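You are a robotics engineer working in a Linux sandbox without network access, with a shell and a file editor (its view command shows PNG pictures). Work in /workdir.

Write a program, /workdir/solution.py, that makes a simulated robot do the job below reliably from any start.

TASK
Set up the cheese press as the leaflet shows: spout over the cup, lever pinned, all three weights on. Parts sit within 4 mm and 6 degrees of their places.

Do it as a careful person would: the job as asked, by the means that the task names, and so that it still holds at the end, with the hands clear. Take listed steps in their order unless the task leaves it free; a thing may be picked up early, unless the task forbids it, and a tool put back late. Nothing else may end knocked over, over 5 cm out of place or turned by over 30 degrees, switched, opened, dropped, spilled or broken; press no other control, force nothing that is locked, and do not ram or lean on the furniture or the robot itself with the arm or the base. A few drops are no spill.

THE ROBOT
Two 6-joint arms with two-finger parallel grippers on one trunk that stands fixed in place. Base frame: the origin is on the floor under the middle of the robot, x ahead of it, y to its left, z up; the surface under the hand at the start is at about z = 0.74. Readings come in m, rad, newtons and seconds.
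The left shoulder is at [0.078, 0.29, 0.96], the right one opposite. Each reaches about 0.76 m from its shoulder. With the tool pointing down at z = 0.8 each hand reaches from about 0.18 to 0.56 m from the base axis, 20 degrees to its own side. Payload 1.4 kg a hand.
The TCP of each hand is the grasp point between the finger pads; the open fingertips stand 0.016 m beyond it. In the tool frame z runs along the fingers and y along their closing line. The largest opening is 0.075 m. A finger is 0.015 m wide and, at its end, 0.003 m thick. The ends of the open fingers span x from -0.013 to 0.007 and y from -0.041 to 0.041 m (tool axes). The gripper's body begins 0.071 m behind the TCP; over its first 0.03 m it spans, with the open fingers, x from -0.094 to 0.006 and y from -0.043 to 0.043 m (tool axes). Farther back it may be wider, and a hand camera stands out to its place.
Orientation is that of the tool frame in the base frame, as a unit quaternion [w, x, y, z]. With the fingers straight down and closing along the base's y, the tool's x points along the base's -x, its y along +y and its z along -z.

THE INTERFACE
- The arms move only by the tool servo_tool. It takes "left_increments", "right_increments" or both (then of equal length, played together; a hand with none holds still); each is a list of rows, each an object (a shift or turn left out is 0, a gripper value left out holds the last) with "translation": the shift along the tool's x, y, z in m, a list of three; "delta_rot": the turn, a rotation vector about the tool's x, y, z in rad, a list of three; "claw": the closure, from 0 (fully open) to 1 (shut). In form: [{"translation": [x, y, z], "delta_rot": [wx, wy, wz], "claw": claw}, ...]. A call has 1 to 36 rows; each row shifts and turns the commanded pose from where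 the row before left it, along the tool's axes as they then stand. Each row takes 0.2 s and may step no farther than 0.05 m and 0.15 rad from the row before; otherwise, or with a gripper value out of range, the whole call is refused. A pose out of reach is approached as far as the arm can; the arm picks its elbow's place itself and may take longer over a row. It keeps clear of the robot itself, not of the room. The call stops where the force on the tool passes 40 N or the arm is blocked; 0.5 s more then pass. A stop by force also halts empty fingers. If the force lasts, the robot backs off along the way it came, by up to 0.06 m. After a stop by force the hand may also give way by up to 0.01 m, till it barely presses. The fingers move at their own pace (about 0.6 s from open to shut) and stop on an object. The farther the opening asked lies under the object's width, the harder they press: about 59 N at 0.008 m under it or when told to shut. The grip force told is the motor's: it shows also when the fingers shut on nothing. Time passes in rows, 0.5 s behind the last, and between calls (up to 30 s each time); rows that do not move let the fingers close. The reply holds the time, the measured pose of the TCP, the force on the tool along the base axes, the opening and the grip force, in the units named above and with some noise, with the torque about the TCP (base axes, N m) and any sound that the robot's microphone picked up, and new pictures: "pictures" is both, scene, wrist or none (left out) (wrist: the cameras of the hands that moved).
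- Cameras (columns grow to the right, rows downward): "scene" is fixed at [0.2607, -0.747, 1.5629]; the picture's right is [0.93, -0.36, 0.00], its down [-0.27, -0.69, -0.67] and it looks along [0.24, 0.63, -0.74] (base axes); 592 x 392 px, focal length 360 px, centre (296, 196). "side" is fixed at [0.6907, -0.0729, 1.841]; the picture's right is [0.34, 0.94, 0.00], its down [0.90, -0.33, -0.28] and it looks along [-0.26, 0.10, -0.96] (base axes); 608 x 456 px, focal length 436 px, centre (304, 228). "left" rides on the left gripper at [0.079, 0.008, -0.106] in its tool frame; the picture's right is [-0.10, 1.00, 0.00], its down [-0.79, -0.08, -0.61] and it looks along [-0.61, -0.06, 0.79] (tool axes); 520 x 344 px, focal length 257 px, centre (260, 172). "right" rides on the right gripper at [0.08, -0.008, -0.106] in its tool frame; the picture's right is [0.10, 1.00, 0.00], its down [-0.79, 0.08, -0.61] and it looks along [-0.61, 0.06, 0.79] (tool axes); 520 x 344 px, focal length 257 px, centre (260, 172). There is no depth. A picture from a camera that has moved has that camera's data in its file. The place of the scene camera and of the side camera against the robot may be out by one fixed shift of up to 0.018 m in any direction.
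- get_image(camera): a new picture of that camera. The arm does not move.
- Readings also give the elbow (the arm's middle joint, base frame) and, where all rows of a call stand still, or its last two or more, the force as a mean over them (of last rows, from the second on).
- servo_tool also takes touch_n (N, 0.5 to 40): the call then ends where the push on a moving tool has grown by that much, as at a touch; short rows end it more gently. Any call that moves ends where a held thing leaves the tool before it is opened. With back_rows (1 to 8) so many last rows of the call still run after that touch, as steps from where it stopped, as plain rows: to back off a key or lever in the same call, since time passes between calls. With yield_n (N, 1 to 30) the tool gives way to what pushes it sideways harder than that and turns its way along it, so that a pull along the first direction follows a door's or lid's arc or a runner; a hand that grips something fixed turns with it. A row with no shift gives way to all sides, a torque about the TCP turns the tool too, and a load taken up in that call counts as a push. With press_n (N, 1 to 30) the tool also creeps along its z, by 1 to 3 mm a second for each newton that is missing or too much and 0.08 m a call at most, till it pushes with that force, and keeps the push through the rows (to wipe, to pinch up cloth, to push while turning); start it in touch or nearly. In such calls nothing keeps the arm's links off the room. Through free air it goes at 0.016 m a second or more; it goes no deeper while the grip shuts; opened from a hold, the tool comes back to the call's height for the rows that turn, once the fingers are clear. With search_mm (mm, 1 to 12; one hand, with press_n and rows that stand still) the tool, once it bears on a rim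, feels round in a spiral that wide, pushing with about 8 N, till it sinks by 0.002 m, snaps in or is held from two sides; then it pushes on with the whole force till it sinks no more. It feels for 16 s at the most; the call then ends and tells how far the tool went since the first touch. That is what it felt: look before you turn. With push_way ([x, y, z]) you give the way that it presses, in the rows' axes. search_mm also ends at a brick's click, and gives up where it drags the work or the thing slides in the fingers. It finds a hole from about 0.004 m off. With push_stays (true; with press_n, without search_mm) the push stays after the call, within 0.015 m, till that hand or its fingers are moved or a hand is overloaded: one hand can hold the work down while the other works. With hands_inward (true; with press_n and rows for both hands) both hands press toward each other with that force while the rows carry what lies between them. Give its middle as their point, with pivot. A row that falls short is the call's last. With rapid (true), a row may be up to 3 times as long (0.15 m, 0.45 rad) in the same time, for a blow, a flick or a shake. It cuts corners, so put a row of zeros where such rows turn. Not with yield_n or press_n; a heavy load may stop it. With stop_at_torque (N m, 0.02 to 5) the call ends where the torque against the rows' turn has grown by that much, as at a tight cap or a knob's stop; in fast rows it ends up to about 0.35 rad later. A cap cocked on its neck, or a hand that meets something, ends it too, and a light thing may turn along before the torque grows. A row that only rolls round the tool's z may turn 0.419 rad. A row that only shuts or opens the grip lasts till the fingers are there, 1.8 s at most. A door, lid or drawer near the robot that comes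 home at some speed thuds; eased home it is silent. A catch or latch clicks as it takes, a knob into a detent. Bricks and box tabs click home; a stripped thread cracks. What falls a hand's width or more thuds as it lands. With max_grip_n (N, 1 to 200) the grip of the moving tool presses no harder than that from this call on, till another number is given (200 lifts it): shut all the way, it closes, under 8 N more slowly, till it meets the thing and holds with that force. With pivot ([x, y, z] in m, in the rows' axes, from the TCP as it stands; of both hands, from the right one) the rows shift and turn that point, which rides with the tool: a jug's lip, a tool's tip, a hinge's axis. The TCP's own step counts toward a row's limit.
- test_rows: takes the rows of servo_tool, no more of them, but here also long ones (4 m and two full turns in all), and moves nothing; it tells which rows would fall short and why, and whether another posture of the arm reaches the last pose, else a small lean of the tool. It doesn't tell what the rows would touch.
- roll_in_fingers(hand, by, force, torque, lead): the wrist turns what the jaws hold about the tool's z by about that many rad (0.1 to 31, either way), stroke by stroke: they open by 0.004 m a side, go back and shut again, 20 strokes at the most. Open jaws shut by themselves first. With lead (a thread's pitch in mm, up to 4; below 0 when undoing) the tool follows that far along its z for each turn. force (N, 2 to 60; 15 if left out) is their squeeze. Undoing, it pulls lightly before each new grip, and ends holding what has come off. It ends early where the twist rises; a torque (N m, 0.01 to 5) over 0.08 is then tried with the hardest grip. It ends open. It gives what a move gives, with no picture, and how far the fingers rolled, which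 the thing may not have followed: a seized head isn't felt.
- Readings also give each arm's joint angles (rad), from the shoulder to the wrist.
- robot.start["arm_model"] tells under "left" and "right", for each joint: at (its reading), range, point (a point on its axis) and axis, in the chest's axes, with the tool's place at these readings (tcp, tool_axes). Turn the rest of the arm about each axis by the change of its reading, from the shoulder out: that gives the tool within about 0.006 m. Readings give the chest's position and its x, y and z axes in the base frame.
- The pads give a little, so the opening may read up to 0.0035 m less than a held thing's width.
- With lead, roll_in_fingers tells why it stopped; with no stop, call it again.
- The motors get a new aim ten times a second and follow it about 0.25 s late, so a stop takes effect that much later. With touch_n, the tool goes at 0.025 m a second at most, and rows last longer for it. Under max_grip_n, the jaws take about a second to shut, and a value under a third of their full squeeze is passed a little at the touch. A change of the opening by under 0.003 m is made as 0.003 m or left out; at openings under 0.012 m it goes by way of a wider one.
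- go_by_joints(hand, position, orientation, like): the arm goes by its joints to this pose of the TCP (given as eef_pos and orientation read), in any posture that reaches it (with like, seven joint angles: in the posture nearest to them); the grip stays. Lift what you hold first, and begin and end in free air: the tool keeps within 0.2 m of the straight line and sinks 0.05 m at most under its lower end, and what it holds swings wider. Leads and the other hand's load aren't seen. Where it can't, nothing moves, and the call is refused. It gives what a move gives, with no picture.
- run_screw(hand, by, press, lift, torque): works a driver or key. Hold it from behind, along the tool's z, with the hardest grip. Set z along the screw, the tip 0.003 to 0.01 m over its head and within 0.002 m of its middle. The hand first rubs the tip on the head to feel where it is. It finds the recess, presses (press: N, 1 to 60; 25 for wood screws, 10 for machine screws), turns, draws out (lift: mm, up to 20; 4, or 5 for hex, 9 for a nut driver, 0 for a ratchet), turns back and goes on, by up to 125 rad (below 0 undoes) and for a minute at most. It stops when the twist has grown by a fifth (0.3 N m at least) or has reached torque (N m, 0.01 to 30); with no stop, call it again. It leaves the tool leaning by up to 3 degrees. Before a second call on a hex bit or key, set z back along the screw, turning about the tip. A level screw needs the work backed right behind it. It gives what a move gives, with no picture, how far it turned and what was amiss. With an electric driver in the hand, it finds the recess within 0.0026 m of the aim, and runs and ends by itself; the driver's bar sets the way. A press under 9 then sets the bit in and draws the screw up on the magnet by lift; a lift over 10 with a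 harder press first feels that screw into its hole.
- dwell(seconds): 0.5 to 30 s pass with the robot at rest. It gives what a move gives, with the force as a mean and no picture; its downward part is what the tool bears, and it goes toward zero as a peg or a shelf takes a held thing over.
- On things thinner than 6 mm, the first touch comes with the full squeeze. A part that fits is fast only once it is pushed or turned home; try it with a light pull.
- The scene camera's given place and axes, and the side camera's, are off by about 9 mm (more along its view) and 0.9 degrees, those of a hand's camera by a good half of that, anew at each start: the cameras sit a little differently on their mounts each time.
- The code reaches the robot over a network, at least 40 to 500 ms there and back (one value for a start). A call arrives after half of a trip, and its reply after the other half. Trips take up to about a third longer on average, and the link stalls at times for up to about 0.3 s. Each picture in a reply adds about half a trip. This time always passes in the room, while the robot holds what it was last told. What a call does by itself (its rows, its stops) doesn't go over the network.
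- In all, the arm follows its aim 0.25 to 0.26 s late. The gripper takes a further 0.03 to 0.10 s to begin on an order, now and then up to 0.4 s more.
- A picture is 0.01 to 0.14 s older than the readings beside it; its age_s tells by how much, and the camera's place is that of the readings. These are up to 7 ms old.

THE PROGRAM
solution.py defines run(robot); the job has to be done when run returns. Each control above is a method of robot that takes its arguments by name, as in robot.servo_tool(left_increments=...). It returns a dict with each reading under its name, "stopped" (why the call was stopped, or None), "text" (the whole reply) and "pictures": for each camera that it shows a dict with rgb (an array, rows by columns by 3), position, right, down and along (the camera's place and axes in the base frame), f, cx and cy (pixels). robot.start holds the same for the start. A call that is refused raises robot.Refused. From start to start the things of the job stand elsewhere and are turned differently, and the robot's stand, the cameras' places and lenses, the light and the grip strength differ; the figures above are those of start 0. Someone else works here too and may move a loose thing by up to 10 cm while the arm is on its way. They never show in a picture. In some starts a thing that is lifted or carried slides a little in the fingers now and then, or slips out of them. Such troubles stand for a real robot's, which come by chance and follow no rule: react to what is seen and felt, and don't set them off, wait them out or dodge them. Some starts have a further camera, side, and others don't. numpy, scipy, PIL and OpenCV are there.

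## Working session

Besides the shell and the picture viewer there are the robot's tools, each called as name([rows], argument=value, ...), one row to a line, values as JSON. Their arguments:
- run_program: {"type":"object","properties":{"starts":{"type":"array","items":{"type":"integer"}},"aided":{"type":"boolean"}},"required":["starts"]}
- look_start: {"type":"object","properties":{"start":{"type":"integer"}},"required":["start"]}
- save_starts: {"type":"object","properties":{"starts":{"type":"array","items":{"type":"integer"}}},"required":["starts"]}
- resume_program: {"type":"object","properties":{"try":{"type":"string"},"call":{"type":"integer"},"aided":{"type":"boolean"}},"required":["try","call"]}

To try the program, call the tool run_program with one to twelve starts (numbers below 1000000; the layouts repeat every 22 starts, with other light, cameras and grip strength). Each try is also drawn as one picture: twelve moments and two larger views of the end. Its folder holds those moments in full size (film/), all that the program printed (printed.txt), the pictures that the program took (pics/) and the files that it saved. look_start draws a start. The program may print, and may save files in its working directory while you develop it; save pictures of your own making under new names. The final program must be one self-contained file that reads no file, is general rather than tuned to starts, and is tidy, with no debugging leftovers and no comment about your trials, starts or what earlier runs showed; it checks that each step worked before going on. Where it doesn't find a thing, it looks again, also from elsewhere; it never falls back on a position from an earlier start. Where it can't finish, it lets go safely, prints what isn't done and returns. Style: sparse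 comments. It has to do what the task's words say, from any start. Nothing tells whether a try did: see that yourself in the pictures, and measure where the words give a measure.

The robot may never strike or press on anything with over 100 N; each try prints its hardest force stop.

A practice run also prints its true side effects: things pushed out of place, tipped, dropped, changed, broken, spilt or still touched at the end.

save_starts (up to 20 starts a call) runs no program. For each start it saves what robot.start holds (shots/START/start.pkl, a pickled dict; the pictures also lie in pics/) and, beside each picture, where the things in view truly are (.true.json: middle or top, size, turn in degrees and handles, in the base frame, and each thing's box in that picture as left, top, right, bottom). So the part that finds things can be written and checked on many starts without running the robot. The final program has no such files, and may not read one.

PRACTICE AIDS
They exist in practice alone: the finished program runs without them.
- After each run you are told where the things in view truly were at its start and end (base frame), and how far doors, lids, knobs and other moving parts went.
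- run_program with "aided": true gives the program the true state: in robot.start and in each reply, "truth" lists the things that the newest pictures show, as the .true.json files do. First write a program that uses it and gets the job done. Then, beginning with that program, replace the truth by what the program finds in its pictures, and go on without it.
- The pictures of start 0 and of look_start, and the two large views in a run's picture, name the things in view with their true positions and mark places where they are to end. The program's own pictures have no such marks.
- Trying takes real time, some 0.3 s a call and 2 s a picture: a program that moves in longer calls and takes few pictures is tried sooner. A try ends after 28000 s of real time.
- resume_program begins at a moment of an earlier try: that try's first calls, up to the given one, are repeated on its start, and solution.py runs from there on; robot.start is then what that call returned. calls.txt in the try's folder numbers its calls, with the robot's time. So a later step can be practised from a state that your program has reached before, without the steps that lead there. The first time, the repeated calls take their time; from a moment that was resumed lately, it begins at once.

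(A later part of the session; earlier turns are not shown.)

```bash
cd /workdir && cat src/j_job.py
```

```text
# ------------------------------------------------------------------ the job

class Step:
    """Where a part belongs on its support, how deep it goes in and with how much play; in mm and degrees."""

    def __init__(self, name, support, at, depth, play, marks=((0, 0, 0),), way=-Z, lean=0, watched=False, squeeze=200):
        self.name, self.support, self.at, self.way = name, support, shift(*at), way
        self.depth, self.play, self.marks = depth * MM, play * MM, np.array(marks) * MM
        self.lean, self.watched, self.squeeze = lean * DEG, watched, squeeze


STEPS = [
    Step('cup', 'base', (0, -113, 5.5), 4.2, 2.0, squeeze=14),
    Step('pan', 'base', (0, 0, 48), 7, 1.3),
    Step('mold', 'pan', (0, 0, 4.5), 4.5, 1.3),
    Step('follower', 'mold', (0, 0, 37.3), 21.5, 2),
    Step('post', 'base', (90, 0, 26), 22, 1.5, [(0, -17, 0), (0, 17, 0)], lean=6.5, watched=True),
    Step('bar', 'base', (0, 0, 140), 68, 1.5, [(-90, 0, 0), (90, 0, 0)], watched=True),
    Step('plunger', 'bar', (0, 0, -16.5), 34.5, 1.5, [(-10, 0, 0), (10, 0, 0)], lean=6.5),
    Step('lever', 'base', (56, 0, 177), 31, 1.5, [(-146, 0, 0), (34, 0, 0)], watched=True),
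    Step('pin', 'base', (-90, -8, 187), 42, 1.2, [(0, 33, 0), (0, 13, 0)], Y, watched=True),
    Step('spindle', 'lever', (145, 0, 1), 19, 1.2, lean=9, watched=True),
    *[Step(f'weight {n + 1}', 'spindle', (0, 0, 22 + 15 * n), 58 - 15 * n, 1.8) for n in range(3)]]
HOVER = 0.022
LEVER = Step('lever', 'base', (56, 0, 177), 0, 0, [(-146, 0, 10)])


class Fit:
    """A held part on its way into its place."""

    stride, nudging = 11 * MM, 2.5

    def __init__(self, job, thing, step, berth):
        self.job, self.thing, self.step, self.berth = job, thing, step, berth
        self.arm, self.other = thing.holder, job.world.other(thing.holder)
        self.support, self.watched = job.world.things[step.support], False
        self.turn = thing.turns[turn_of(inv(berth.grip @ thing.local) @ thing.turns).argmin()]
        self.axes = job.seat(step)[:3, :3]
        self.way = self.axes @ step.way

    def target(self, gap, offset=EYE):
        return self.job.seat(self.step, gap) @ offset @ self.turn @ inv(self.thing.local)

    @property
    def marks(self):
        return apply(self.thing.local @ inv(self.turn), self.step.marks)

    @property
    def gap(self):
        return -(apply(inv(self.job.seat(self.step)) @ self.arm.tool, self.marks) - self.step.marks).mean(0) @ self.step.way

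    def line_up(self, gap, within, most, offset=EYE):
        weights = np.eye(3) - 0.75 * bool(gap) * np.outer(self.way, self.way)
        self.job.bring(self.arm, self.target(gap, offset), within, self.marks, most, weights)

    def move(self, gap, offset=EYE, push=0.0, sideways=np.zeros(3)):
        return {self.arm: (self.target(gap, offset), push * self.way + self.axes @ sideways, self.marks.mean(0))}

    def observe(self):
        """Looks at the part and its support; tells whether the part was seen."""
        lever = self.job.world.things['lever']
        self.support.unsettle((0.15, 0.15, 0.05), (0.02, 0.02, 0.05))
        if self.thing.kind in ('spindle', 'weight'):
            lever.loosen(spread(0.1, (0.3, 0.3, 0.05)), lever.pose @ shift(-100, 0, 10))
        wanted = [self.support] + [self.other.held] * bool(self.other.held)
        seen = self.job.watch_load(self.arm, *wanted)
        seen = self.watched and self.thing in self.job.look(self.other, self.thing, *wanted) or seen
        if not self.job.world.base.known:
            raise Trouble('the base has moved')
        return seen

    def tip_in(self):
        """Leans the part so that a corner dips into the hole, and slides it against the far walls."""
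        depth, arm = self.step.depth, self.arm
        sides = unit(grid((-1, 1), (-1, 1), (0,)))
        leans = nudge(np.c_[0 * sides, np.cross(Z, sides) * self.step.lean])
        Q = arm.solve(self.target(depth, leans))
        k = np.argmin(np.minimum(strain(Q) + crowding(Room(arm).clearance(Q)), 50) + arm.world.random.random(4))
        start = pose(-sides[k] * (1.8 * MM + 0.1 * np.abs(self.step.marks).max())) @ leans[k]
        self.line_up(depth + 6 * MM, MM, 4, start)
        self.job.shove([self.move(depth - 4 * MM, start), self.move(depth - 2 * MM, start, 2)])
        self.job.shove([self.move(depth - 2 * MM, leans[k], 2, 4 * sides[k]),
                        self.move(depth - 5 * MM, between(EYE, leans[k], 2)[0], 3)])
        return self.gap < depth - 3 * MM

    def sway(self, gap, push, side):
        """A move that swings the part's tip to one side, about the mouth of the hole."""
        step = self.step
        mouth = pose(step.marks.mean(0) - step.way * max(step.depth - gap, 0))
        swing = nudge(np.r_[0, 0, 0, np.cross(step.way, side) * 1.5 * DEG])
        return self.move(gap, mouth @ swing @ inv(mouth), push, self.nudging * side)

    def press(self, push, wiggle=False):
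        gap, across = self.gap - np.sign(push) * 2 * MM, np.cross(self.step.way, X)
        angles = self.arm.world.random.uniform(0, 7) + 1.05 * np.arange(8 * wiggle)
        moves = [self.sway(gap, push, math.cos(a) * across + math.sin(a) * X) for a in angles]
        self.job.shove(moves + [self.sway(gap, push, 0 * X)], 0.006)
        self.job.shove([self.sway(self.gap - np.sign(push) * MM, 0, 0 * X)], 0.006)

    def slide(self, goal, patience=4):
        """Moves the part in or out, pressing and wiggling where it sticks; tells whether it got to that gap."""
        sign, stalls = np.sign(self.gap - goal), 0
        for _ in range(24):
            before, lead = self.gap, self.arm.lead
            left = sign * (before - goal)
            if left < 2.5 * MM or stalls > patience:
                break
            if stalls:
                self.press(sign * max(stalls, 2), stalls > 1)
                stalls = 0 if sign * (before - self.gap) > 1.5 * MM else stalls + 1
            else:
                stride = min(self.stride, max(6 * MM, left - 3 * MM), left + 2 * MM)
                self.job.glide(self.arm, self.target(before - sign * stride), 0.5, 4 * MM)
                if sign * (before - self.gap) < 0.4 * stride:
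                    self.arm.lead, stalls = lead, 1
        return left < 2.5 * MM

    def sink(self):
        home = self.slide(0)
        if home:
            self.press(1.5)
        return home

    def prepare(self, again):
        if self.step.watched or again:
            self.watched |= self.job.spot(self.other, self.thing, self.step, self.job.seat(self.step, self.step.depth) @ self.turn)

    def enter(self):
        step = self.step
        self.line_up(step.depth + 9 * MM, 2 * MM, 2)
        if not self.observe():
            self.job.unsure = True
            raise Trouble('it is not seen in the hand')
        if self.thing.reversed:
            raise Trouble('it is the wrong way round')
        lead = self.arm.lead
        if not step.lean:
            self.line_up(step.depth + 4 * MM, 0.5 * step.play, 5)
        if not step.lean or self.tip_in():
            self.sink()
        for last in (False, True):
            self.arm.lead = lead
            self.job.glide(self.arm, self.arm.tool, 0)
            self.observe()
            if last or not 3 * MM < self.gap < step.depth - 3 * MM or not self.sink():
                return self.gap < 3 * MM

    def withdraw(self):
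        """Draws the part out again, or leaves it where it is stuck."""
        with suppress(Trouble):
            if self.slide(self.step.depth + 6 * MM):
                return self.job.glide(self.arm, self.target(self.step.depth + HOVER), 0.3, 0.008)
        self.job.set_free(self.arm, self.berth, self.job.world.base)
        raise Trouble('it is stuck')

    def run(self):
        job = self.job
        job.travel(self.arm, self.arm.solve(self.target(self.step.depth + HOVER)))
        seen = self.observe()
        for attempt in range(4):
            try:
                self.prepare(attempt or not seen)
                if self.enter():
                    break
            except Trouble:
                if not self.arm.emptied and self.gap < self.step.depth + 3 * MM:
                    self.withdraw()
                raise
            self.withdraw()
        else:
            raise Trouble('it does not go in')
        job.set_free(self.arm, self.berth, self.support)
        seen = [self.thing in job.look(arm, self.thing, self.support) for arm in (self.arm, self.other)[:1 + self.watched]]
        if not (any(seen) and job.in_place(self.thing, self.step)):
            self.thing.unsettle(1.5, 2)
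            self.thing.known = bool(job.look_over([self.thing], self.support, 2))


class PinFit(Fit):
    """Once the pin is in the front prong, the other hand holds the lever level until the pin has passed through it."""

    stride, nudging = 8 * MM, 1.5

    def observe(self):
        self.job.cradle()
        return super().observe()

    def take_lever(self):
        job, lever = self.job, self.job.world.things['lever']
        room = Room(self.other, [lever], self.arm.solve(self.target(0)))
        fits = berths(self.other, lever, lever.pose, grips_for(lever), 0.01 * UP, room=room)
        cost = fits.cost + 6 * np.abs(fits.grip[:, 0, 3] + 0.1) + job.dislike(lever.pose @ fits.grip)
        if np.isinf(cost.min()):
            raise Trouble('the lever cannot be held')
        job.take(self.other, lever, some(fits, cost.argmin()), 200)
        self.lever = Fit(job, lever, LEVER, self.other.berth)

    def lever_offset(self, right, up):
        """Moves the lever's hole by some millimetres; the lever rocks on the plunger."""
        return shift(right - 56) @ rot(1, up / 90) @ shift(56)

    def sway(self, gap, push, side):
        move = super().sway(gap, push, side)
        if self.other.held:
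            move.update(self.lever.move(0, self.tap @ self.lever_offset(2 * side[0], 2 * side[2]), 0, -1.2 * side))
        return move

    def thread(self):
        """Tries the lever at its reckoned place and round it, until the pin passes."""
        self.observe()
        self.take_lever()
        for n, tap in enumerate(((0, 0), (0, 0), (0, -2), (0, 2), (2, 0), (-2, 0))):
            self.tap = self.lever_offset(*tap)
            for _ in range(1 if n else 2):
                self.observe()
                self.lever.line_up(0, 0.6 * MM, 4, self.tap)
            if self.slide(19 * MM, 3) or self.gap < 24 * MM:
                break
            self.slide(34 * MM, 3)
        self.job.set_free(self.other, self.other.berth, self.job.world.base)
        self.lever.thing.fitted = True
        self.prepare(True)
        self.observe()
        return self.gap < 28 * MM

    def sink(self):
        return (self.gap < 28 * MM or self.slide(33.5 * MM) and self.thread()) and super().sink()


class Job(Pilot):
    unsure, shunned, reason = False, (), 'it would not stay'

    def seat(self, step, gap=0.0):
        T = self.world.things[step.support].pose @ pose(-gap * step.way) @ step.at
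        if step.support in ('pan', 'mold'):
            T = pose(np.r_[self.world.base.pose[:2, 3] - T[:2, 3], 0] / 2) @ T
        return T

    def misfit(self, thing, step):
        """How far a part is from its place, by what angle it leans and by what angle it is turned."""
        off = inv(self.seat(step)) @ thing.pose
        axis = 1 if thing.kind == 'pin' else 2
        centre = np.zeros(3) if thing.kind == 'pan' else thing.shape.middle
        return (norm(apply(off, centre) - centre), math.acos(min(off[axis, axis], 1)),
                turn_of(off @ thing.turns).min() if len(thing.turns) < 3 else 0.0)

    def in_place(self, thing, step, within=3.5 * MM):
        far, lean, turn = self.misfit(thing, step)
        return (thing.known and far < within + 4 * MM * (thing.kind == 'lever') and turn < 5 * DEG
                and lean < (3 if step.depth < 8 * MM else 5.5) * DEG)

    def cradle(self):
        """Takes in that the forks keep the lever in line."""
        self.world.assume(self.world.things['lever'], self.world.base, self.seat(LEVER), spread((50, 0.6, 50), (2, 20, 0.3)))

    def settle(self, thing, step):
        """Takes in that a part is in its place."""
        thing.fitted, seat = True, self.seat(step)
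        thing.attach(self.world.things[step.support])
        if thing.kind == 'lever':
            self.cradle()
        elif thing.kind not in ('pin', 'spindle'):
            level = seat @ thing.turns[turn_of(inv(thing.pose) @ seat @ thing.turns).argmin()]
            self.world.assume(thing, thing.parent, level, spread((step.play / MM,) * 2 + (1,), (0.5, 0.5, 90)))

    def dislike(self, tools):
        """A cost for the poses near those at which a grip has just failed."""
        return sum(1.5 * ((turn_of(inv(T) @ tools) < 0.3) & (norm(T[:3, 3] - tools[:, :3, 3], axis=1) < 0.03)) for T in self.shunned)

    def take(self, arm, thing, berth, squeeze):
        """Goes round a thing, watching it on the way, and grips it; a hand that holds it lets go."""
        def target(gap):
            return thing.pose @ pose(gap * berth.way) @ berth.grip

        planned, seen, giver = target(0), False, thing.holder
        self.shunned += planned,
        self.travel(arm, arm.solve(target(STANDOFF)), berth.opening)
        for gap, within in ((0.02, 3 * MM), (0, 1.3 * MM)):
            seen |= thing in self.look(arm, thing)
            off = twist_of(inv(planned) @ target(0))
            if not thing.known or norm(off[:3]) > 7 * MM or norm(off[3:]) > 9 * DEG:
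                if gap == 0:
                    self.glide(arm, pose(planned[:3, :3] @ inv(berth.grip)[:3, :3] @ berth.way * STANDOFF) @ planned)
                self.shunned = ()
                raise Trouble('it has moved')
            if not seen:
                thing.known = bool(thing.holder) or thing.fitted
                raise Trouble('it is not to be seen')
            self.bring(arm, target(gap), within)
        self.grip(arm, 0, max_grip_n=squeeze)
        T = thing.pose
        if not -5.5 * MM < arm.width - berth.width < 4 * MM:
            self.let_go(arm, berth, T)
            thing.unsettle(5, 5)
            raise Trouble('the grip is amiss')
        if giver:
            self.grip(giver, giver.berth.opening, max_grip_n=200)
            giver.held = None
        self.hold(arm, thing, berth)
        self.shunned = ()
        if giver:
            self.let_go(giver, giver.berth, T)

    def hold(self, arm, thing, berth):
        """Takes in that the thing is now centred between this hand's fingers."""
        thing.attach(arm)
        thing.local = thing.local @ berth.grip @ inv(berth.held)
        thing.loosen(spread((1, 2.5, 1), (2.5, 2, 2.5)), arm.tool)
        A = adjoint(berth.held)
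        slack_y = 1.5 if berth.width < 6 * MM else 0.4
        self.world.assume(thing, arm, arm.tool @ inv(berth.held), A @ spread((8, slack_y, 8), (3 * slack_y, 20, 3 * slack_y)) @ A.T)
        arm.held, arm.gripped, arm.berth, thing.fitted = thing, arm.width, berth, False

    def let_go(self, arm, berth, T):
        """Opens the fingers and draws them back from a thing at the pose T."""
        self.grip(arm, berth.opening, max_grip_n=200)
        self.glide(arm, pose(T[:3, :3] @ berth.way * STANDOFF) @ arm.tool)

    def watch_load(self, arm, *others):
        """Tells whether the held thing is seen."""
        thing = arm.held
        if arm.emptied:
            raise Trouble('it has slipped out')
        return thing in self.look(arm, thing, self.world.base, *others) or regain(self.views[-1], thing)

    def spot(self, arm, thing, step, T):
        """Brings the free hand's camera to where it best sees the part meet its support."""
        world, worker = self.world, thing.holder
        support, marks = world.things[step.support], apply(T, step.marks)
        lateral, centre = np.eye(3) - 0.7 * np.outer(*[support.pose[:3, :3] @ step.way] * 2), marks.mean(0)
        shifts = np.concatenate([lateral @ np.c_[np.eye(3), -skew(mark - centre)] for mark in marks])

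        def information(eye):
            doubt = 0
            for each, turn in ((thing, 15), (support, 0.3)):
                sight = eye.sight(each.shape, each.pose, eye.screens(each), 200)
                A = sight.rates(np.zeros(6))[2] @ adjoint(inv(each.pose) @ pose(centre))
                weight = 0.05 * sight.weight * np.exp(-(cdist(apply(each.pose, sight.rows[:, 0]), marks).min(1) / 0.055) ** 2)
                doubt = doubt + np.linalg.inv(A.T @ (A * weight[:, None]) + np.linalg.inv(spread(10, turn)))
            return np.linalg.inv(doubt)

        own = information(Eye(world, worker, worker.tool, worker.width)) + np.linalg.inv(spread(2, 2))
        path = worker.solve(np.array([self.seat(step, gap) for gap in (0, step.depth / 2)]) @ inv(self.seat(step)) @ T @ inv(thing.local))
        path = path[slack(path) > 0]
        beads = body_beads(worker.frames(path), WIDEST).reshape(-1, 3)
        return self.view_from(
            arm, viewpoints(arm, marks, 0.15, 0.34),
            lambda eye, _: 1 / np.trace(shifts @ np.linalg.solve(own + information(eye), shifts.T)),
            (beads, np.tile(GIRTH, len(path))) if len(path) else None)

    def set_free(self, arm, berth, parent=None):
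        thing, arm.held = arm.held, None
        T = arm.tool @ inv(berth.grip)
        self.glide(arm, arm.tool, 0)
        thing.attach(parent)
        thing.unsettle(1, 1.5)
        self.let_go(arm, berth, T)

    def put_down(self, arm, thing, T, berth):
        """Sets the held thing on the table at the pose T."""
        turn = berth.grip @ thing.local
        self.travel(arm, arm.solve(shift(z=35) @ T @ berth.grip))
        self.watch_load(arm)
        self.bring(arm, shift(z=8) @ T @ turn @ inv(thing.local), 2 * MM)
        self.glide(arm, shift(z=-6) @ T @ turn @ inv(thing.local), 0, 4 * MM)
        self.set_free(arm, berth)
        lay_down(thing, 3)
        if thing not in self.look(arm, thing):
            thing.known = False
            self.seek(thing, thing.middle)

    def hand_over(self, giver, thing, move, squeeze):
        self.travel(giver, giver.solve(move.at @ inv(thing.local)))
        self.watch_load(giver)
        giver.berth = move.berth
        self.take(self.world.other(giver), thing, move.second, squeeze)

    def convey(self, thing, move, lift, squeeze):
        """Makes a planned move, unless only the last part of the way is left; tells whether it did."""
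        arm = move.arm
        self.park(self.world.other(arm))
        if not thing.holder:
            self.take(arm, thing, move.first, squeeze)
            self.glide(arm, pose(lift) @ arm.tool, 0.5, 0.01)
            self.watch_load(arm)
        elif move.kind == 'relay':
            self.put_down(arm, thing, move.at, move.berth)
            self.unsure = False
        elif move.kind == 'handover':
            self.hand_over(arm, thing, move, squeeze)
        else:
            return False
        return True

    def advance(self, thing, step, aside):
        """Makes the next move that brings a part nearer to its place, or aside; tells whether it has been laid aside."""
        world, seat, holder = self.world, self.seat(step), thing.holder
        carry = -(seat[:3, :3] @ step.way) * (step.depth + HOVER)
        lodged = world.things[step.support].fitted or step.support == 'base'
        lift = carry if lodged and norm(thing.pose[:3, 3] - seat[:3, 3]) < step.depth + 0.01 else LIFT
        fitters = [] if aside or self.unsure else [world.left] if thing.kind == 'pin' else world.arms
        for thing.awkward in (False, True):
            move = plan(thing, seat, carry, lift, fitters, self.dislike)
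            if move and move.cost < 9:
                break
        if not move:
            if holder or np.isfinite(effort(thing)) or not (self.make_room(thing) or self.rake(thing)):
                thing.known = bool(holder)
                raise Trouble('no way to grip it')
        elif not self.convey(thing, move, lift, step.squeeze):
            (PinFit if thing.kind == 'pin' else Fit)(self, thing, step, move.berth).run()
            if not self.in_place(thing, step):
                raise Trouble('it is not in its place')
        return aside and holder and not thing.holder

    def mount(self, step, aside=False):
        """Brings a part to its place, or out of the way, whatever happens to it meanwhile."""
        thing, troubles, self.shunned = self.world.things[step.name], 0, ()
        for _ in range(24):
            try:
                for needed in (self.world.base, thing):
                    if not needed.known:
                        self.seek(needed, needed.middle if needed.middle[2] > 0.7 else None)
                if thing.reversed:
                    thing.reset(thing.local @ END_FOR_END, spread(1, 0.5), thing.parent)
                    thing.votes = 8.0
                if not aside and not thing.holder and self.in_place(thing, step):
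                    self.settle(thing, step)
                    return True
                if self.advance(thing, step, aside):
                    return True
            except Trouble as trouble:
                self.recover(thing, trouble)
                troubles += 1
                self.unsure |= troubles % 3 == 0 and bool(thing.holder)
            if troubles > (2 if aside and not thing.holder else 9):
                break
        return False

    def recover(self, thing, trouble):
        self.reason = trouble
        for arm in self.world.arms:
            held = arm.held
            if held and arm.emptied:
                held.attach(None)
                arm.held, held.known, self.unsure = None, False, False
            elif held and held is not thing:
                with suppress(Trouble):
                    self.set_free(arm, arm.berth, self.world.base)
                held.fitted = True

    def loose(self):
        return [(step, thing) for step in STEPS for thing in [self.world.things[step.name]] if thing.known and not thing.fitted]

    def make_room(self, thing):
        """Lays aside the nearest loose part that hinders a grip on a thing; tells whether there was one."""
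        others = sorted([pair for pair in self.loose() if pair[1] is not thing], key=lambda pair: norm(pair[1].middle - thing.middle))
        for n, (step, _) in enumerate(others[:5]):
            if np.isfinite(effort(thing, [other for _, other in others[:n + 1]])):
                return np.isfinite(effort(others[n][1])) and self.mount(step, True)
        return False

    def rake(self, thing):
        """Pushes a thing that no hand can grip to a handier place, with the end of the lever; tells whether it tried."""
        step, lever = next((pair for pair in self.loose() if pair[1].kind == 'lever'), (None, thing))
        found = lever is not thing and sweep(thing, lever)
        if not found:
            return False
        T, stroke = found
        try:
            for _ in range(6):
                move = plan(lever, T, stroke, LIFT, self.world.arms, self.dislike)
                if move and not self.convey(lever, move, LIFT, step.squeeze):
                    arm, before = move.arm, thing.middle
                    self.travel(arm, arm.solve(shift(z=30) @ T @ inv(lever.local)))
                    self.watch_load(arm, thing)
                    T = pose((thing.middle - before) * (1, 1, 0)) @ T @ inv(lever.local)
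                    self.bring(arm, T, 2 * MM)
                    self.glide(arm, pose(stroke) @ T, 0, 5 * MM)
                    self.glide(arm, pose(LIFT - 0.02 * unit(stroke)) @ arm.tool, 0)
                    thing.local, thing.known = pose(stroke) @ thing.local, False
                    self.seek(thing, thing.middle)
                    break
        except Trouble as trouble:
            self.recover(lever, trouble)
        return not lever.holder or self.mount(step, True)

    def clear_the_way(self):
        """Lays aside the parts that the growing press would put out of reach."""
        world, places, built, gone = self.world, {'base': self.world.base.pose}, [], []
        for step in STEPS:
            thing = world.things[step.name]
            if built and thing.known and not thing.fitted and effort(thing, gone, built) > min(effort(thing) + 3, 30):
                self.mount(step, True)
            places[step.name] = places[step.support] @ step.at
            built.append((thing.shape, places[step.name]))
            gone.append(thing)

    def unburden(self, thing):
        """Lays aside what lies on a part."""
        for step, other in self.loose():
            if thing.known and other is not thing:
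                P = apply(pose(np.outer((0.3, 0.6, 1), LIFT)) @ thing.pose, thing.shape.probes)
                if gaps_to(other.shape, other.pose, P, 0).min() < 0:
                    self.mount(step, True)

    def look_over(self, things, beside, least=1):
        """Looks at some things from fresh places, until each was seen so many times; gives those that were seen."""
        counts = dict.fromkeys(things, 0)

        def rate(eye, _):
            return sum(min(eye.sight(t.shape, t.pose, eye.screens(t), 40).weight.sum(), 300) ** 0.5 for t in wanted)

        for arm in self.world.arms * 2:
            wanted = [thing for thing in things if counts[thing] < least and thing.known]
            if wanted:
                self.park(self.world.other(arm))
                if self.view_from(arm, viewpoints(arm, [t.middle for t in wanted], 0.2, 0.34), rate, most=30):
                    for thing in set(self.look(arm, beside, *wanted)) & set(wanted):
                        counts[thing] += 1
        return [thing for thing in things if counts[thing] and thing.known]

    def inspect(self):
        """Looks the press over; a part that is not in its place counts as loose again."""
        things = [self.world.things[step.name] for step in STEPS]
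        for thing in things:
            thing.unsettle(0.3, 0.2)
        seen = self.look_over(things, self.world.base)
        for step, thing in zip(STEPS, things):
            thing.known = thing in seen
            thing.fitted = self.in_place(thing, step, 5 * MM)

    def assemble(self):
        things = [self.world.things[step.name] for step in STEPS]
        self.clear_the_way()
        for _ in range(3):
            for n, (step, thing) in enumerate(zip(STEPS, things)):
                if not thing.fitted:
                    if n and any(later.fitted for later in things[n:]):
                        raise Trouble(f'the {step.name} has shifted')
                    self.unburden(thing)
                    if not self.mount(step):
                        raise Trouble(f'{step.name}: {self.reason}')
            self.inspect()
            if all(thing.fitted for thing in things):
                return

    def finish(self):
        """Lays down whatever is still held and takes the hands away."""
        for step in STEPS:
            if self.world.things[step.name].holder:
                self.mount(step, True)
        for arm in self.world.arms * 2:
            with suppress(Trouble):
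                if arm.held:
                    self.set_free(arm, arm.berth)
                self.park(arm)


def run(robot):
    job = Job(robot)
    try:
        job.survey()
        job.assemble()
    except Trouble as trouble:
        print('Stopped:', trouble)
    job.finish()
    missing = [step.name for step in STEPS if not job.world.things[step.name].fitted]
    print('Not done: ' + ', '.join(missing) if missing else 'The press is set up.')
```

```bash
cd /workdir && cat src/h_plan.py src/g_room.py
```

```text
# ------------------------------------------------------------ planning grips

X, Y, Z = np.eye(3)
STANDOFF, LIFT = 0.055, 0.045 * UP
DEEP, MIDDLE, TIP, EDGE = (-2, 0, 0), (-1, 0, 6), (1.5, 0, 9.5), (-3, 0, 11)

# point between the pads, closing line, width, spots on the pad that may meet the point, cost
PINCHES = {
    'cup': [((0, 0, 23), X, 52.7, [DEEP, MIDDLE], 0), ((0, 0, 10), X, 51.2, [MIDDLE], 2)],
    'pan': [((*(59.15 * way[:2]), 12.5), way, 3.5, [(-4, 0, 8), TIP], 0) for way in rot(2, np.arange(24) * 15 * DEG)[:, :3, 0]]
    + [((0, -80, 6.5), X, 20, [TIP], 3)],
    'mold': [((42.8, 0, z), X, 5, [(-4, 0, 8), TIP], cost) for z, cost in ((47, 0), (50, 0.2))]
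    + [((40, 0, 29.4), Z, 58.8, [DEEP], 3)],
    'follower': [((0, 0, 23), X, 31.8, [MIDDLE, TIP], 0), ((30, 0, 5.9), Z, 11.8, [MIDDLE], 3)],
    'post': [((0, 0, z), way, width, [DEEP], cost) for z, cost in ((55, 0.2), (78, 0), (100, 0.1))
             for way, width in ((X, 34), (Y, 46))] + [
        ((0, 0, z), way, width, [DEEP], cost) for z, cost in ((134, 0.6), (165, 1.5)) for way, width in ((X, 22), (Y, 34))],
    'bar': [((x, 0, 11), Y, 52, [MIDDLE, TIP], x / 90) for x in (0, 25, 55)]
    + [((45, y, 9), Z, 18, [MIDDLE], 0) for y in (-13, 13)] + [((110, 0, 11), X, 16.2, [TIP], 2)],
    'plunger': [((0, 0, z), way, width, [DEEP], cost) for z, cost in ((56, 0), (62, 0.1), (68, 0.4))
                for way, width in ((X, 22), (Y, 34))]
    + [((0, 0, 25), way, 20, [DEEP, MIDDLE], 1) for way in (X, Y)],
    'lever': [((x, 0, z), Y, 14, spots, abs(x) / 90 + cost) for x in (-90, -45, 0, 45, 90)
              for z, spots, cost in ((11, [MIDDLE, TIP], 0), (15, [TIP], 0.8))]
    + [((x, 0, 10), Z, 20, [MIDDLE, TIP], abs(x) / 200) for x in (-101, -11, 85)],
    'pin': [((0, -23, 0), X, 20, [MIDDLE, TIP], 0), ((0, -23, 1.5), X, 20, [TIP], 0.2), ((0, 12, 0), X, 7.8, [TIP], 2.5)],
    'spindle': [((0, 0, z), X, 8.6, [DEEP, MIDDLE, TIP], cost) for z, cost in ((38, 0.1), (50, 0), (68, 0.5))]
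    + [((0, 0, 8), X, 7.6, [MIDDLE, TIP], 2), ((0, 0, 20.5), X, 40, [MIDDLE], 2.5)],
    'weight': [((0, 0, z), X, 52, [MIDDLE, TIP], cost) for z, cost in ((8, 0), (10.5, 0.2), (12.5, 1.2))]
    + [((17, 0, 7.5), Z, 15, [MIDDLE], 1)],
}
Grips = namedtuple('Grips', 'poses widths costs')
SKEWABLE = {'post': 2, 'plunger': 2, 'lever': 0}  # the axis about which closing fingers may turn it square
Berth = namedtuple('Berth', 'cost grip width opening way held')
Move = namedtuple('Move', 'cost arm first kind at berth second', defaults=(None,))


def some(rows, index):
    return type(rows)(*(column[index] for column in rows))


def grips_for(thing):
    return pinches(thing, thing.awkward)


@functools.lru_cache(None)
def pinches(thing, finely):
    """Poses of the tool, in a thing's frame, in which the fingers fit round it."""
    rows, angles = [], np.arange(0, 360, 5 if finely else 15) * DEG
    for point, way, width, spots, cost in PINCHES[thing.kind]:
        across = unit(np.cross(way, Z)) if abs(way[2]) < 0.5 else X
        at = pose(np.array(point) * MM, np.c_[across, way, np.cross(across, way)])
        for (rank, spot), flip, angle in itertools.product(enumerate(spots + [EDGE] * finely), (0, math.pi), angles):
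            rows.append((at @ rot(1, angle) @ rot(2, flip) @ inv(shift(*spot)), width * MM, cost + 0.15 * rank + 2 * (spot is EDGE)))
    grips = Grips(*map(np.array, zip(*rows)))
    shut, parted = (gaps_to(thing.shape, EYE, hand_beads(grips.poses, grips.widths + more), HAND[:, 3])
                    for more in (0, 14 * MM))
    grips = some(grips._replace(costs=grips.costs + np.maximum(-shut / MM - 0.5, 0) * 0.3), (shut > -2.5 * MM) & (parted > MM))
    twins = cdist((thing.turns[len(thing.turns) // 2] @ grips.poses).reshape(-1, 16), grips.poses.reshape(-1, 16))
    return some(grips, ~np.tril(twins < 1e-6, -1).any(1))


def strain(Q):
    room = slack(Q)
    return np.where(room > 0.05, 2 * np.maximum(1 - room / 0.35, 0) ** 2 + 0.03 * ((Q[..., 4] - HALF) ** 2 + Q[..., 5] ** 2), np.inf)


def crowding(gaps, least=2.5 * MM):
    cost = 2 * np.maximum(1 - gaps / (13 * MM), 0) ** 2 + 2 * np.maximum(least - gaps, 0) / MM
    return np.where(gaps > least - 3 * MM, cost, np.inf)


def berths(arm, thing, T, grips, carry, askew=False, room=None):
    """For each grip, the best way to take or leave a thing at the pose T, from which it moves by carry."""
    room, count = room or Room(arm, [thing], arm.world.other(arm).home), len(grips.costs)
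    angles = np.array((0, -14, 14, -27, 27) if askew and thing.kind in SKEWABLE else (0,)) * DEG
    centre = pose(thing.shape.middle)
    skews = centre @ rot(SKEWABLE.get(thing.kind, 2), np.repeat(angles, len(thing.turns))) @ inv(centre)
    held = np.tile(thing.turns, (len(angles), 1, 1))[:, None] @ grips.poses
    G, extra = skews[:, None] @ held, 9 * np.repeat(angles, len(thing.turns)) ** 2 + 0.5 * (turn_of(skews) > 0.1)
    Q = arm.solve(pose(np.outer((0, 0.3, 0.65, 1), carry))[:, None, None] @ T @ G)
    cost = strain(Q).max(0) + extra[:, None]
    ok = np.isfinite(cost)
    cost[ok] += crowding(room.clearance(Q[0][ok], np.broadcast_to(grips.widths, ok.shape)[ok] + 12 * MM))
    turn = np.argsort(cost, axis=0)[:3 if count > 5 else 8]
    turn, index = (a[np.isfinite(cost[turn, np.arange(count)])] for a in np.broadcast_arrays(turn, np.arange(count)))
    best = Berth(np.full(count, np.inf), grips.poses.copy(), grips.widths, np.zeros(count), np.zeros((count, 3)),
                 grips.poses.copy())
    if not len(index):
        return best
    G, held, Q, widths = G[turn, index], held[turn, index], Q[:, turn, index], grips.widths[index]
    cost = strain(Q).max(0) + extra[turn] + 0.5 * crowding(room.clearance(Q, widths).min(0))
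    for way, more in itertools.product((-G[:, :3, 2], np.tile(T[2, :3], (len(G), 1))), (32 * MM, 15 * MM)):
        path, opening = pose(np.multiply.outer((0, 0.22, 0.5, 1), way) * STANDOFF) @ G, np.minimum(widths + more, WIDEST)
        own = gaps_to(thing.shape, EYE, hand_beads(path, opening), HAND[:, 3]).min(0)
        Q = arm.solve(T @ path)
        Q[:, (own < -2 * MM) | np.isinf(cost)] = np.nan
        total = (cost + 0.4 * crowding(own, MM) + crowding(room.clearance(Q, opening).min(0))
                 + 0.5 * strain(Q).max(0) + 0.2 * (more < 0.02))
        for i in np.flatnonzero(np.isfinite(total)):
            if total[i] < best.cost[index[i]]:
                for column, values in zip(best, (total, G, widths, opening, way, held)):
                    column[index[i]] = values[i]
    return best


def cheapest(grips, costs, most):
    """The best grips, each with its whole cost, and their numbers."""
    index = np.argsort(grips.costs + costs)[:most]
    index = index[np.isfinite(costs[index])]
    return some(grips._replace(costs=grips.costs + costs), index), index


def relays(thing, givers, takers, up=None):
    """Ways to put a thing down on the table, so that it can be taken again in a better grip; up is in its own axes."""
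    rests, world, turns = resting_poses(thing.shape), thing.world, thing.turns
    rest = rests[np.argmax(rests[:, 2, :3] @ (up if up is not None else X if thing.kind == 'spindle' else Z))]
    x, y, yaw = grid(np.arange(0.26, 0.56, 0.04), np.arange(-0.44, 0.45, 0.04),
                     np.arange(0, 360, 20 if len(turns) < 24 or abs(rest[2, 2]) < 0.9 else 360) * DEG).T
    spots = pose(np.c_[x, y, 0 * x + TABLE]) @ rot(2, yaw) @ rest
    spots[:, :2, 3] -= apply(spots, thing.shape.centre[None])[:, 0, :2] - np.c_[x, y]
    P = apply(spots, thing.shape.skin[:40])
    gaps = clearances(thing, P)
    across, behind = apply(inv(world.base.pose), spots[:, :3, 3]).T[:2]
    index = np.flatnonzero((gaps > 0.02) & (world.top.beyond(P).max(1) < -0.02) & ((behind < -0.1) | (np.abs(across - 0.05) > 0.26)))
    index = world.random.permutation(index)[:500]
    spots, total, sides = spots[index], 0.5 * np.maximum(1 - gaps[index] / FAR, 0), []
    for ahead in () if takers else (0.05, 0.1, 0.15):
        total += 1 - clearances(thing, P[index] + ahead * X) / FAR
    parties = [(givers, shift(z=3)), (takers, EYE)][:1 + bool(takers)]
    for options, above_rest in parties:
        sides.append([])
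        for arm, grips in options.items():
            above = (hand_beads(above_rest @ rest @ turns[:, None] @ grips.poses, grips.widths)[..., 2] - HAND[:, 3]).min(-1) > 0
            index = np.flatnonzero(above.any(0))[:10]
            if len(index):
                turn, k = np.nonzero(above[:, index])
                cost = strain(arm.solve(spots[:, None] @ turns[turn] @ grips.poses[index[k]])) + grips.costs[index[k]]
                sides[-1].append((arm, index, cost.min(1)))
        total = total + np.min([cost for _, _, cost in sides[-1]] + [np.full(len(spots), np.inf)], axis=0)
    for _ in range(7):
        if not np.isfinite(total).any():
            return
        i, found = total.argmin(), []
        total += 1.0 * (norm(spots[:, :3, 3] - spots[i, :3, 3], axis=1) < 0.07)
        for (options, above_rest), side in zip(parties, sides):
            arm, index, _ = min(side, key=lambda option: option[2][i])
            grips = some(options[arm], index)
            fits = berths(arm, thing, above_rest @ spots[i], grips, 0.04 * UP)
            k = np.argmin(grips.costs + fits.cost)
            found.append((grips.costs[k] + fits.cost[k], arm, index[k], some(fits, k)))
        yield Move(sum(option[0] for option in found), found[0][1], found[0][2], 'relay', spots[i], found[0][3])


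def handovers(thing, giver, gives, takes):
    """Ways to pass a thing to the other hand; the berths are those of the giver and of the taker."""
    world, turns = thing.world, thing.turns[::1 + len(thing.turns) // 12]
    taker, random, few = world.other(giver), world.random, np.r_[0:2 * len(FINGER_BEADS):2, -len(HAND_BEADS):0]
    G = (turns[:, None] @ takes.poses).reshape(-1, 4, 4)
    widths, costs = np.tile(takes.widths, len(turns)), np.tile(takes.costs, len(turns))
    opening, steps = np.minimum(widths + 30 * MM, WIDEST), pose(np.outer((0, -0.5, -1), Z) * STANDOFF)[:, None]
    given = np.minimum(gives.widths + 24 * MM, WIDEST)
    path = hand_beads(G @ steps, opening)
    costs = costs + crowding(gaps_to(thing.shape, EYE, path, HAND[:, 3]).min(0), MM) / 3
    pairs = np.array([crowding(gaps_between(path[:, :, few], HAND[few, 3], hand_beads(T @ steps[:, 0], width)[:, few].reshape(-1, 3),
                                            np.tile(HAND[few, 3], 3)).min(0) / 1.7 - 6 * MM) + cost + costs
                      for T, width, cost in zip(gives.poses, given, gives.costs)])
    i, j = np.unravel_index(np.argsort(pairs, axis=None)[:60], pairs.shape)
    n = 2500
    tools = pose(random.uniform((0.3, -0.15, 0.86), (0.55, 0.15, 1.1), (n, 3))) @ heading(
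        *random.uniform((-40, 10, -115), (90, 105, 115), (n, 3)).T * np.c_[[taker.side, 1, 1]])
    tools = tools[slack(taker.solve(tools)) > 0.25][:900]
    at = tools[:, None] @ inv(G[j])
    total = pairs[i, j] + strain(taker.solve(tools))[:, None] + strain(giver.solve(at @ gives.poses[i]))
    total += (1 - at[..., 2, 2]) * (1 if thing.kind == 'mold' else 0.15)
    total += (4 * (tools[:, 2, 3] - 0.95) + (world.top.beyond(tools[:, :3, 3]) > -0.08))[:, None]
    rooms = [Room(arm, [thing], world.other(arm).home) for arm in (giver, taker)]
    for a, b in zip(*np.unravel_index(np.argsort(total + 0.3 * random.random(total.shape), axis=None)[:60], total.shape)):
        T, first, second = at[a, b], gives.poses[i[b]], G[j[b]]
        Q = [arm.solve(T @ grip @ steps[:, 0]) for arm, grip in ((giver, first), (taker, second))]
        if np.isinf(total[a, b] + strain(np.array(Q)).max()):
            continue
        P = body_beads(giver.frames(Q[0]), given[i[b]]), body_beads(taker.frames(Q[1]), opening[j[b]])
        gaps = [room.clearance(q, WIDEST).min() for room, q in zip(rooms, Q)]
        gaps += [rooms[0].gaps(apply(T, thing.shape.probes), 0)]
        gaps += [gaps_to(thing.shape, T, p[:, :LINKS], RADII[:LINKS]).min() for p in P]
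        gaps += [gaps_between(p[:, :LINKS], GIRTH[:LINKS], o[0], GIRTH).min() + 0.012 for p, o in (P, P[::-1])]
        yield Move(total[a, b] + crowding(min(gaps) / 2.7, 6 * MM), giver, i[b], 'handover', T,
                   Berth(0, first, gives.widths[i[b]], given[i[b]], -first[:3, 2], first),
                   Berth(0, second, widths[j[b]], opening[j[b]], -second[:3, 2], second))


def pickups(arm, thing, lift, room=None):
    """The grips in which an arm has a thing or can take it, and their berths."""
    if thing.holder:
        own = Grips(inv(thing.local)[None], np.array([arm.width]), np.zeros(1))
        return own, Berth(np.zeros(1), own.poses, own.widths, own.widths, Z[None], own.poses)
    return grips_for(thing), berths(arm, thing, thing.pose, grips_for(thing), lift, True, room)


def effort(thing, without=(), imagined=()):
    """What it would cost to pick a thing up without some things in its way, and with some other shapes."""
    costs = []
    for arm in thing.world.arms:
        room = Room(arm, [thing, *without], thing.world.other(arm).home)
        room.shapes += imagined
        grips, first = pickups(arm, thing, LIFT, room)
        costs.append((grips.costs + first.cost).min())
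    return min(costs)


def sweep(thing, lever):
    """A pose of the lever, and a stroke with which its end pushes a thing to a handier place; None if there is none."""
    world, P, room = thing.world, apply(thing.pose, thing.shape.probes), Room(thing.world.left, [lever])
    angles, lengths = grid(np.arange(0, 360, 4) * DEG, (0, 0.05, 0.09, 0.13, 0.17)).T
    ways = rot(2, angles)[:, :3, 0]
    strokes, centre = ways * lengths[:, None], apply(thing.pose, thing.shape.centre)
    gaps = np.array([clearances(thing, P + share * strokes[:, None], 0.06) for share in np.linspace(0.1, 1, 10)])
    cost = np.min([norm((centre + strokes - arm.foot[:3, 3])[:, :2], axis=1) for arm in world.arms], 0).clip(0.5)
    cost += np.maximum(np.abs(centre[1] + strokes[:, 1]), 0.4) + np.maximum(0.3 - centre[0] - strokes[:, 0], 0) - 0.5 * gaps[-1]
    index, options = np.flatnonzero((gaps.min(0) > min(0.012, gaps[0, 0] - MM)) & (cost < cost[0] - 0.015)), []
    for i in index[np.argsort(cost[index])][:20]:
        back = ((centre - P) @ ways[i]).max() + 0.017
        stroke = strokes[i] + 0.01 * ways[i]
        for side, slope, end in grid((-HALF, HALF), (0.1, 0.4, 0.6, 0.8), (0, math.pi)):
            T = (pose(np.r_[(centre - back * ways[i])[:2], TABLE + 5 * MM]) @ rot(2, angles[i] + side) @ shift(20 + 6 / slope)
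                 @ rot(1, slope) @ shift(-163) @ rot(2, end))
            if clearances(lever, apply(T, lever.shape.probes)) > 5 * MM and min(
                    gaps_to(shape, at, apply(pose(np.outer(np.linspace(0, 1, 8), stroke)) @ T, lever.shape.probes), 0).min()
                    for shape, at in room.shapes if shape is not thing.shape) > 0.01:
                toil = min((berths(arm, lever, T, grips_for(lever), stroke).cost + grips_for(lever).costs).min() for arm in world.arms)
                options += [(toil + 60 * cost[i] + slope, T, stroke)] * int(np.isfinite(toil))
        if len(options) > 7:
            break
    return min(options, key=lambda option: option[0])[1:] if options else None


def plan(thing, goal, carry, lift, fitters, dislike=lambda tools: 0):
    """The best next move toward the goal, or None; its field 'first' is the berth at which to take the thing.

    Without fitters, the thing is only to be laid aside."""
    holder, moves, givers, firsts = thing.holder, [], {}, {}
    finals = {arm: berths(arm, thing, goal, grips_for(thing), carry) for arm in fitters}
    for arm in [holder] if holder else thing.world.arms:
        own, first = pickups(arm, thing, lift)
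        first.cost[:] += dislike(thing.pose @ first.grip)
        givers[arm], numbers = cheapest(own, first.cost, 24)
        firsts[arm] = some(first, numbers)
        if arm in fitters:
            final = berths(arm, thing, goal, own, carry) if holder else finals[arm]
            cost = own.costs + first.cost + final.cost
            k = cost.argmin()
            moves.append(Move(cost[k], arm, some(first, k), 'fit', goal, some(final, k)))
    if all(move.cost > (6 if holder else 3.5) for move in moves):
        takers = {arm: cheapest(grips_for(thing), finals[arm].cost, 30)[0] for arm in fitters}
        more = [move._replace(cost=move.cost + 2) for move in relays(thing, givers, takers)]
        for arm in givers:
            takes = takers.get(thing.world.other(arm))
            if takes and len(takes.costs) and len(givers[arm].costs):
                more += [move._replace(cost=move.cost + 3.5) for move in handovers(thing, arm, givers[arm], takes)]
        if thing.awkward and not any(np.isfinite(move.cost) for move in moves + more):
            more = list(relays(thing, givers, {}, thing.pose[2, :3]))
        moves += [move._replace(first=some(firsts[move.arm], move.first)) for move in more]
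    moves = [move for move in moves if np.isfinite(move.cost)]
    if moves:
        return min(moves, key=lambda move: move.cost)
    return plan(thing, goal, carry, lift, ()) if holder and fitters else None


# -------------------------------------------------- keeping clear of things

FAR, WALL, CRUISE = 0.035, 0.65, TABLE + 0.215
PACE = np.array([1.3, 1.2, 1.0, 0.7, 0.7, 0.5])


def gaps_to(shape, T, P, radii, far=FAR):
    """The least room between a shape at the pose T and each row of spheres."""
    off = P - apply(T, shape.middle)
    gaps = np.sqrt(np.einsum('...i,...i', off, off)) - shape.radius - radii
    near = gaps < far
    if near.any():
        Q, radii = apply(inv(T), P[near]), np.broadcast_to(radii, near.shape)[near]
        boxed = np.maximum.reduce(list((np.abs(Q - shape.middle) + shape.low - shape.middle).T))
        closer = boxed - radii < far
        boxed[closer] = shape.distance(Q[closer])
        gaps[near] = boxed - radii
    return gaps.min(-1)


def gaps_between(P, radii, others, other_radii):
    """The least room between each row of spheres and one set of other spheres."""
    gaps = np.full(P.shape[:-1], FAR)
    radii = np.broadcast_to(radii, gaps.shape)
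    low, high = others.min(0) - 0.16, others.max(0) + 0.16
    near = np.flatnonzero(((P > low) & (P < high)).all(-1))
    for part in np.array_split(near, 1 + len(near) // 10000):
        apart = cdist(P.reshape(-1, 3)[part], others) - other_radii
        gaps.flat[part] = apart.min(1) - radii.flat[part]
    return gaps.min(-1)


class Room:
    """What one arm has to keep clear of; beside is a posture in which to imagine the other arm."""

    def __init__(self, arm, without=(), beside=None):
        world, other, self.arm = arm.world, arm.world.other(arm), arm
        skipped = [*without, arm.held, None if beside is None else other.held]
        things = [t for t in world.things.values() if (t.known or t is world.base) and t not in skipped]
        self.shapes = [(t.shape, t.pose) for t in things] + [(SHELF, EYE)]
        self.beads = body_beads(other.links if beside is None else other.frames(beside), other.width)

    def gaps(self, P, radii):
        above = (P[..., 2] - radii).min(-1) - TABLE
        gaps = [np.minimum(3 * above + MM, above + 8 * MM), WALL - (np.abs(P[..., 1]) + radii).max(-1)]
        gaps += [gaps_to(shape, T, P, radii) for shape, T in self.shapes]
        return np.minimum.reduce(gaps + [gaps_between(P, radii, self.beads, np.maximum(GIRTH, RADII + 6 * MM))])

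    def allowed(self, Q, width):
        """The room that the robot's own guard leaves; it goes by the readings."""
        shelf = gaps_to(SHELF, EYE, hand_beads(chain(self.arm.side, Q)[6], width), HAND[:, 3]) - 9 * MM
        return np.minimum.reduce([shelf] + [0.1 * norm((Q - q) * PACE, axis=1) - 4 * MM for q in self.arm.barred])

    def clearance(self, Q, width=None, loaded=False, least=0.0):
        """The least room at each posture; none where the posture has no more than the least slack."""
        gaps, valid = np.full(Q.shape[:-1], -1.0), slack(Q) > least
        width = np.broadcast_to(self.arm.width if width is None else width, valid.shape).ravel()
        held, index = self.arm.held, np.flatnonzero(valid)
        for part in np.array_split(index, 1 + len(index) // 600) if len(index) else ():
            frames = self.arm.frames(Q.reshape(-1, 6)[part])
            P = body_beads(frames, width[part])
            room = [self.gaps(P, RADII), self.allowed(Q.reshape(-1, 6)[part], width[part]),
                    gaps_between(P[:, :LINKS], GIRTH[:LINKS], self.beads, GIRTH)]
            if loaded and held:
                T = frames[6] @ held.local
                room += [self.gaps(apply(T, held.shape.probes), MM),
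                         gaps_to(held.shape, EYE, apply(inv(T), P[:, :LINKS]), RADII[:LINKS])]
            gaps.flat[part] = np.minimum.reduce(room)
        return gaps


def lowest(arm, Q):
    """The height of the lowest point of the hand and of what it holds."""
    T = arm.frames(Q)[6]
    z = (hand_beads(T, arm.width)[..., 2] - HAND[:, 3]).min(-1)
    return np.minimum(z, apply(T @ arm.held.local, arm.held.shape.probes)[..., 2].min(-1)) if arm.held else z


class Router:
    """Finds a free way for an arm to a posture."""

    def __init__(self, arm, goal, width, margin):
        self.arm, self.width, self.margin, self.room = arm, width, margin, Room(arm)
        self.ends = np.array([arm.q, goal])
        self.least = min(0, slack(self.ends).min() - 0.01)
        self.given = self.room.clearance(self.ends, width, True, self.least)

    def spare(self, Q, margin):
        """How much more room there is than is needed; near the ends, as much as they have will do."""
        away = norm((Q[:, None] - self.ends) * PACE, axis=2)
        needed = np.minimum((self.given - 1.5 * MM + 0.06 * away).min(1), margin)
        return self.room.clearance(Q, self.width, True, self.least) - needed

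    def tightest(self, a, b, margin):
        Q = np.linspace(a, b, 3 + int(norm((b - a) * PACE) / 0.03))
        spare = self.spare(Q, margin)
        return spare.min(), Q[spare.argmin()]

    def clear(self, a, b, margin=None):
        return self.tightest(a, b, margin or self.margin)[0] > 0

    def stairs(self, q):
        arm, stairs = self.arm, [q]
        tool = arm.frames(q)[6]
        while lowest(arm, stairs[-1]) < CRUISE and len(stairs) < 9:
            tool = shift(z=40) @ tool
            higher = arm.solve(tool)
            if slack(higher) < 0.08:
                higher = stairs[-1] - [0, 0.08, 0, 0, 0, 0]
                tool = arm.frames(higher)[6]
            if not self.clear(stairs[-1], higher):
                break
            stairs.append(higher)
        return stairs

    def connect(self, up, down, nodes, toll, margin):
        """The cheapest way from one flight of stairs to the other; toll is what a step costs at each height."""
        nodes, last = nodes[slack(nodes) > 0.1], len(up) + len(down) - 1
        nodes = np.r_[up, down[::-1], nodes[self.spare(nodes, margin) > 3 * MM][:400]]
        tolls, length = toll(lowest(self.arm, nodes)), cdist(nodes * PACE, nodes * PACE) + 1e-9
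        cost, sure = (0.05 + length + length ** 2) * (tolls + tolls[:, None]), np.zeros(length.shape, bool)
        for k in range(last):
            sure[k + 1, k] = sure[k, k + 1] = k + 1 != len(up)
        for _ in range(60):
            before, way = dijkstra(cost, indices=0, return_predecessors=True)[1], [last]
            while way[-1] > 0:
                way.append(before[way[-1]])
            if way[-1] < 0:
                return None
            for a, b in zip(way, way[1:]):
                spare, q = (1, None) if sure[a, b] else self.tightest(nodes[a], nodes[b], margin)
                sure[a, b] = sure[b, a] = spare > 0
                if spare <= 0:
                    off = (((nodes - q) * PACE) ** 2).sum(1)
                    along = (off[:, None] - off + length ** 2) / (2 * length)
                    t = np.clip(along, 0, length)
                    cost[~sure & (off[:, None] - 2 * t * along + t * t < (0.02 + min(-2.5 * spare, 0.12)) ** 2)] = np.inf
            if sure[way[:-1], way[1:]].all():
                return self.straightened(list(nodes[way[::-1]]), toll, margin)

    def straightened(self, way, toll, margin):
        def price(*stops):
            Q = np.concatenate([np.linspace(a, b, 8) for a, b in zip(stops, stops[1:])])
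            return norm(np.diff(Q, axis=0) * PACE, axis=1) @ toll(lowest(self.arm, Q[1:]))

        for k in range(len(way) - 2, 0, -1):
            a, via, b = way[k - 1:k + 2]
            if price(a, b) < 1.1 * price(a, via, b) and self.clear(a, b, margin):
                del way[k]
        return way[1:]

    def route(self):
        """Postures to pass, or None. The hand goes over everything, but keeps a load low where all is known."""
        arm, world, (start, goal), way, n = self.arm, self.arm.world, self.ends, None, 800
        A, B = arm.frames(self.ends)[6]
        if norm(A[:3, 3] - B[:3, 3]) < 0.08 and turn_of(inv(A) @ B) < 0.7 and self.clear(start, goal):
            return [goal]
        up, down, random = self.stairs(start), self.stairs(goal), world.random
        if arm.held and len(world.known()) == len(NAMES):
            T = arm.frames(start + random.uniform(-0.1, 1.1, (n, 1)).clip(0, 1) * (goal - start))[6]
            T[:, :2, 3] += random.normal(0, 0.09, (n, 2))
            T[:, 2, 3] += TABLE + 0.035 + 0.24 * random.random(n) ** 1.7 - lowest(arm, arm.solve(T))
            nodes = arm.solve(T[world.top.beyond(T[:, :3, 3]) < -0.05])
            way = self.connect(up, down, nodes, lambda z: 1 + ((z - TABLE) / 0.07) ** 2, 0.024)
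        if not way and self.clear(up[-1], down[-1]):
            way = up[1:] + down[::-1]
        if not way:
            nodes = up[-1] + random.uniform(-0.4, 1.4, (n, 1)).clip(0, 1) * (down[-1] - up[-1])
            nodes += random.normal(0, 0.55, (n, 6)) * random.random((n, 1)) ** 0.7
            way = self.connect(up, down, nodes, lambda z: 0.5 + np.clip((CRUISE - z) / 0.06, 0, 3), self.margin)
        return way


def route(arm, goal, width):
    return Router(arm, goal, width, 0.016).route() or Router(arm, goal, width, 0.008).route()
```

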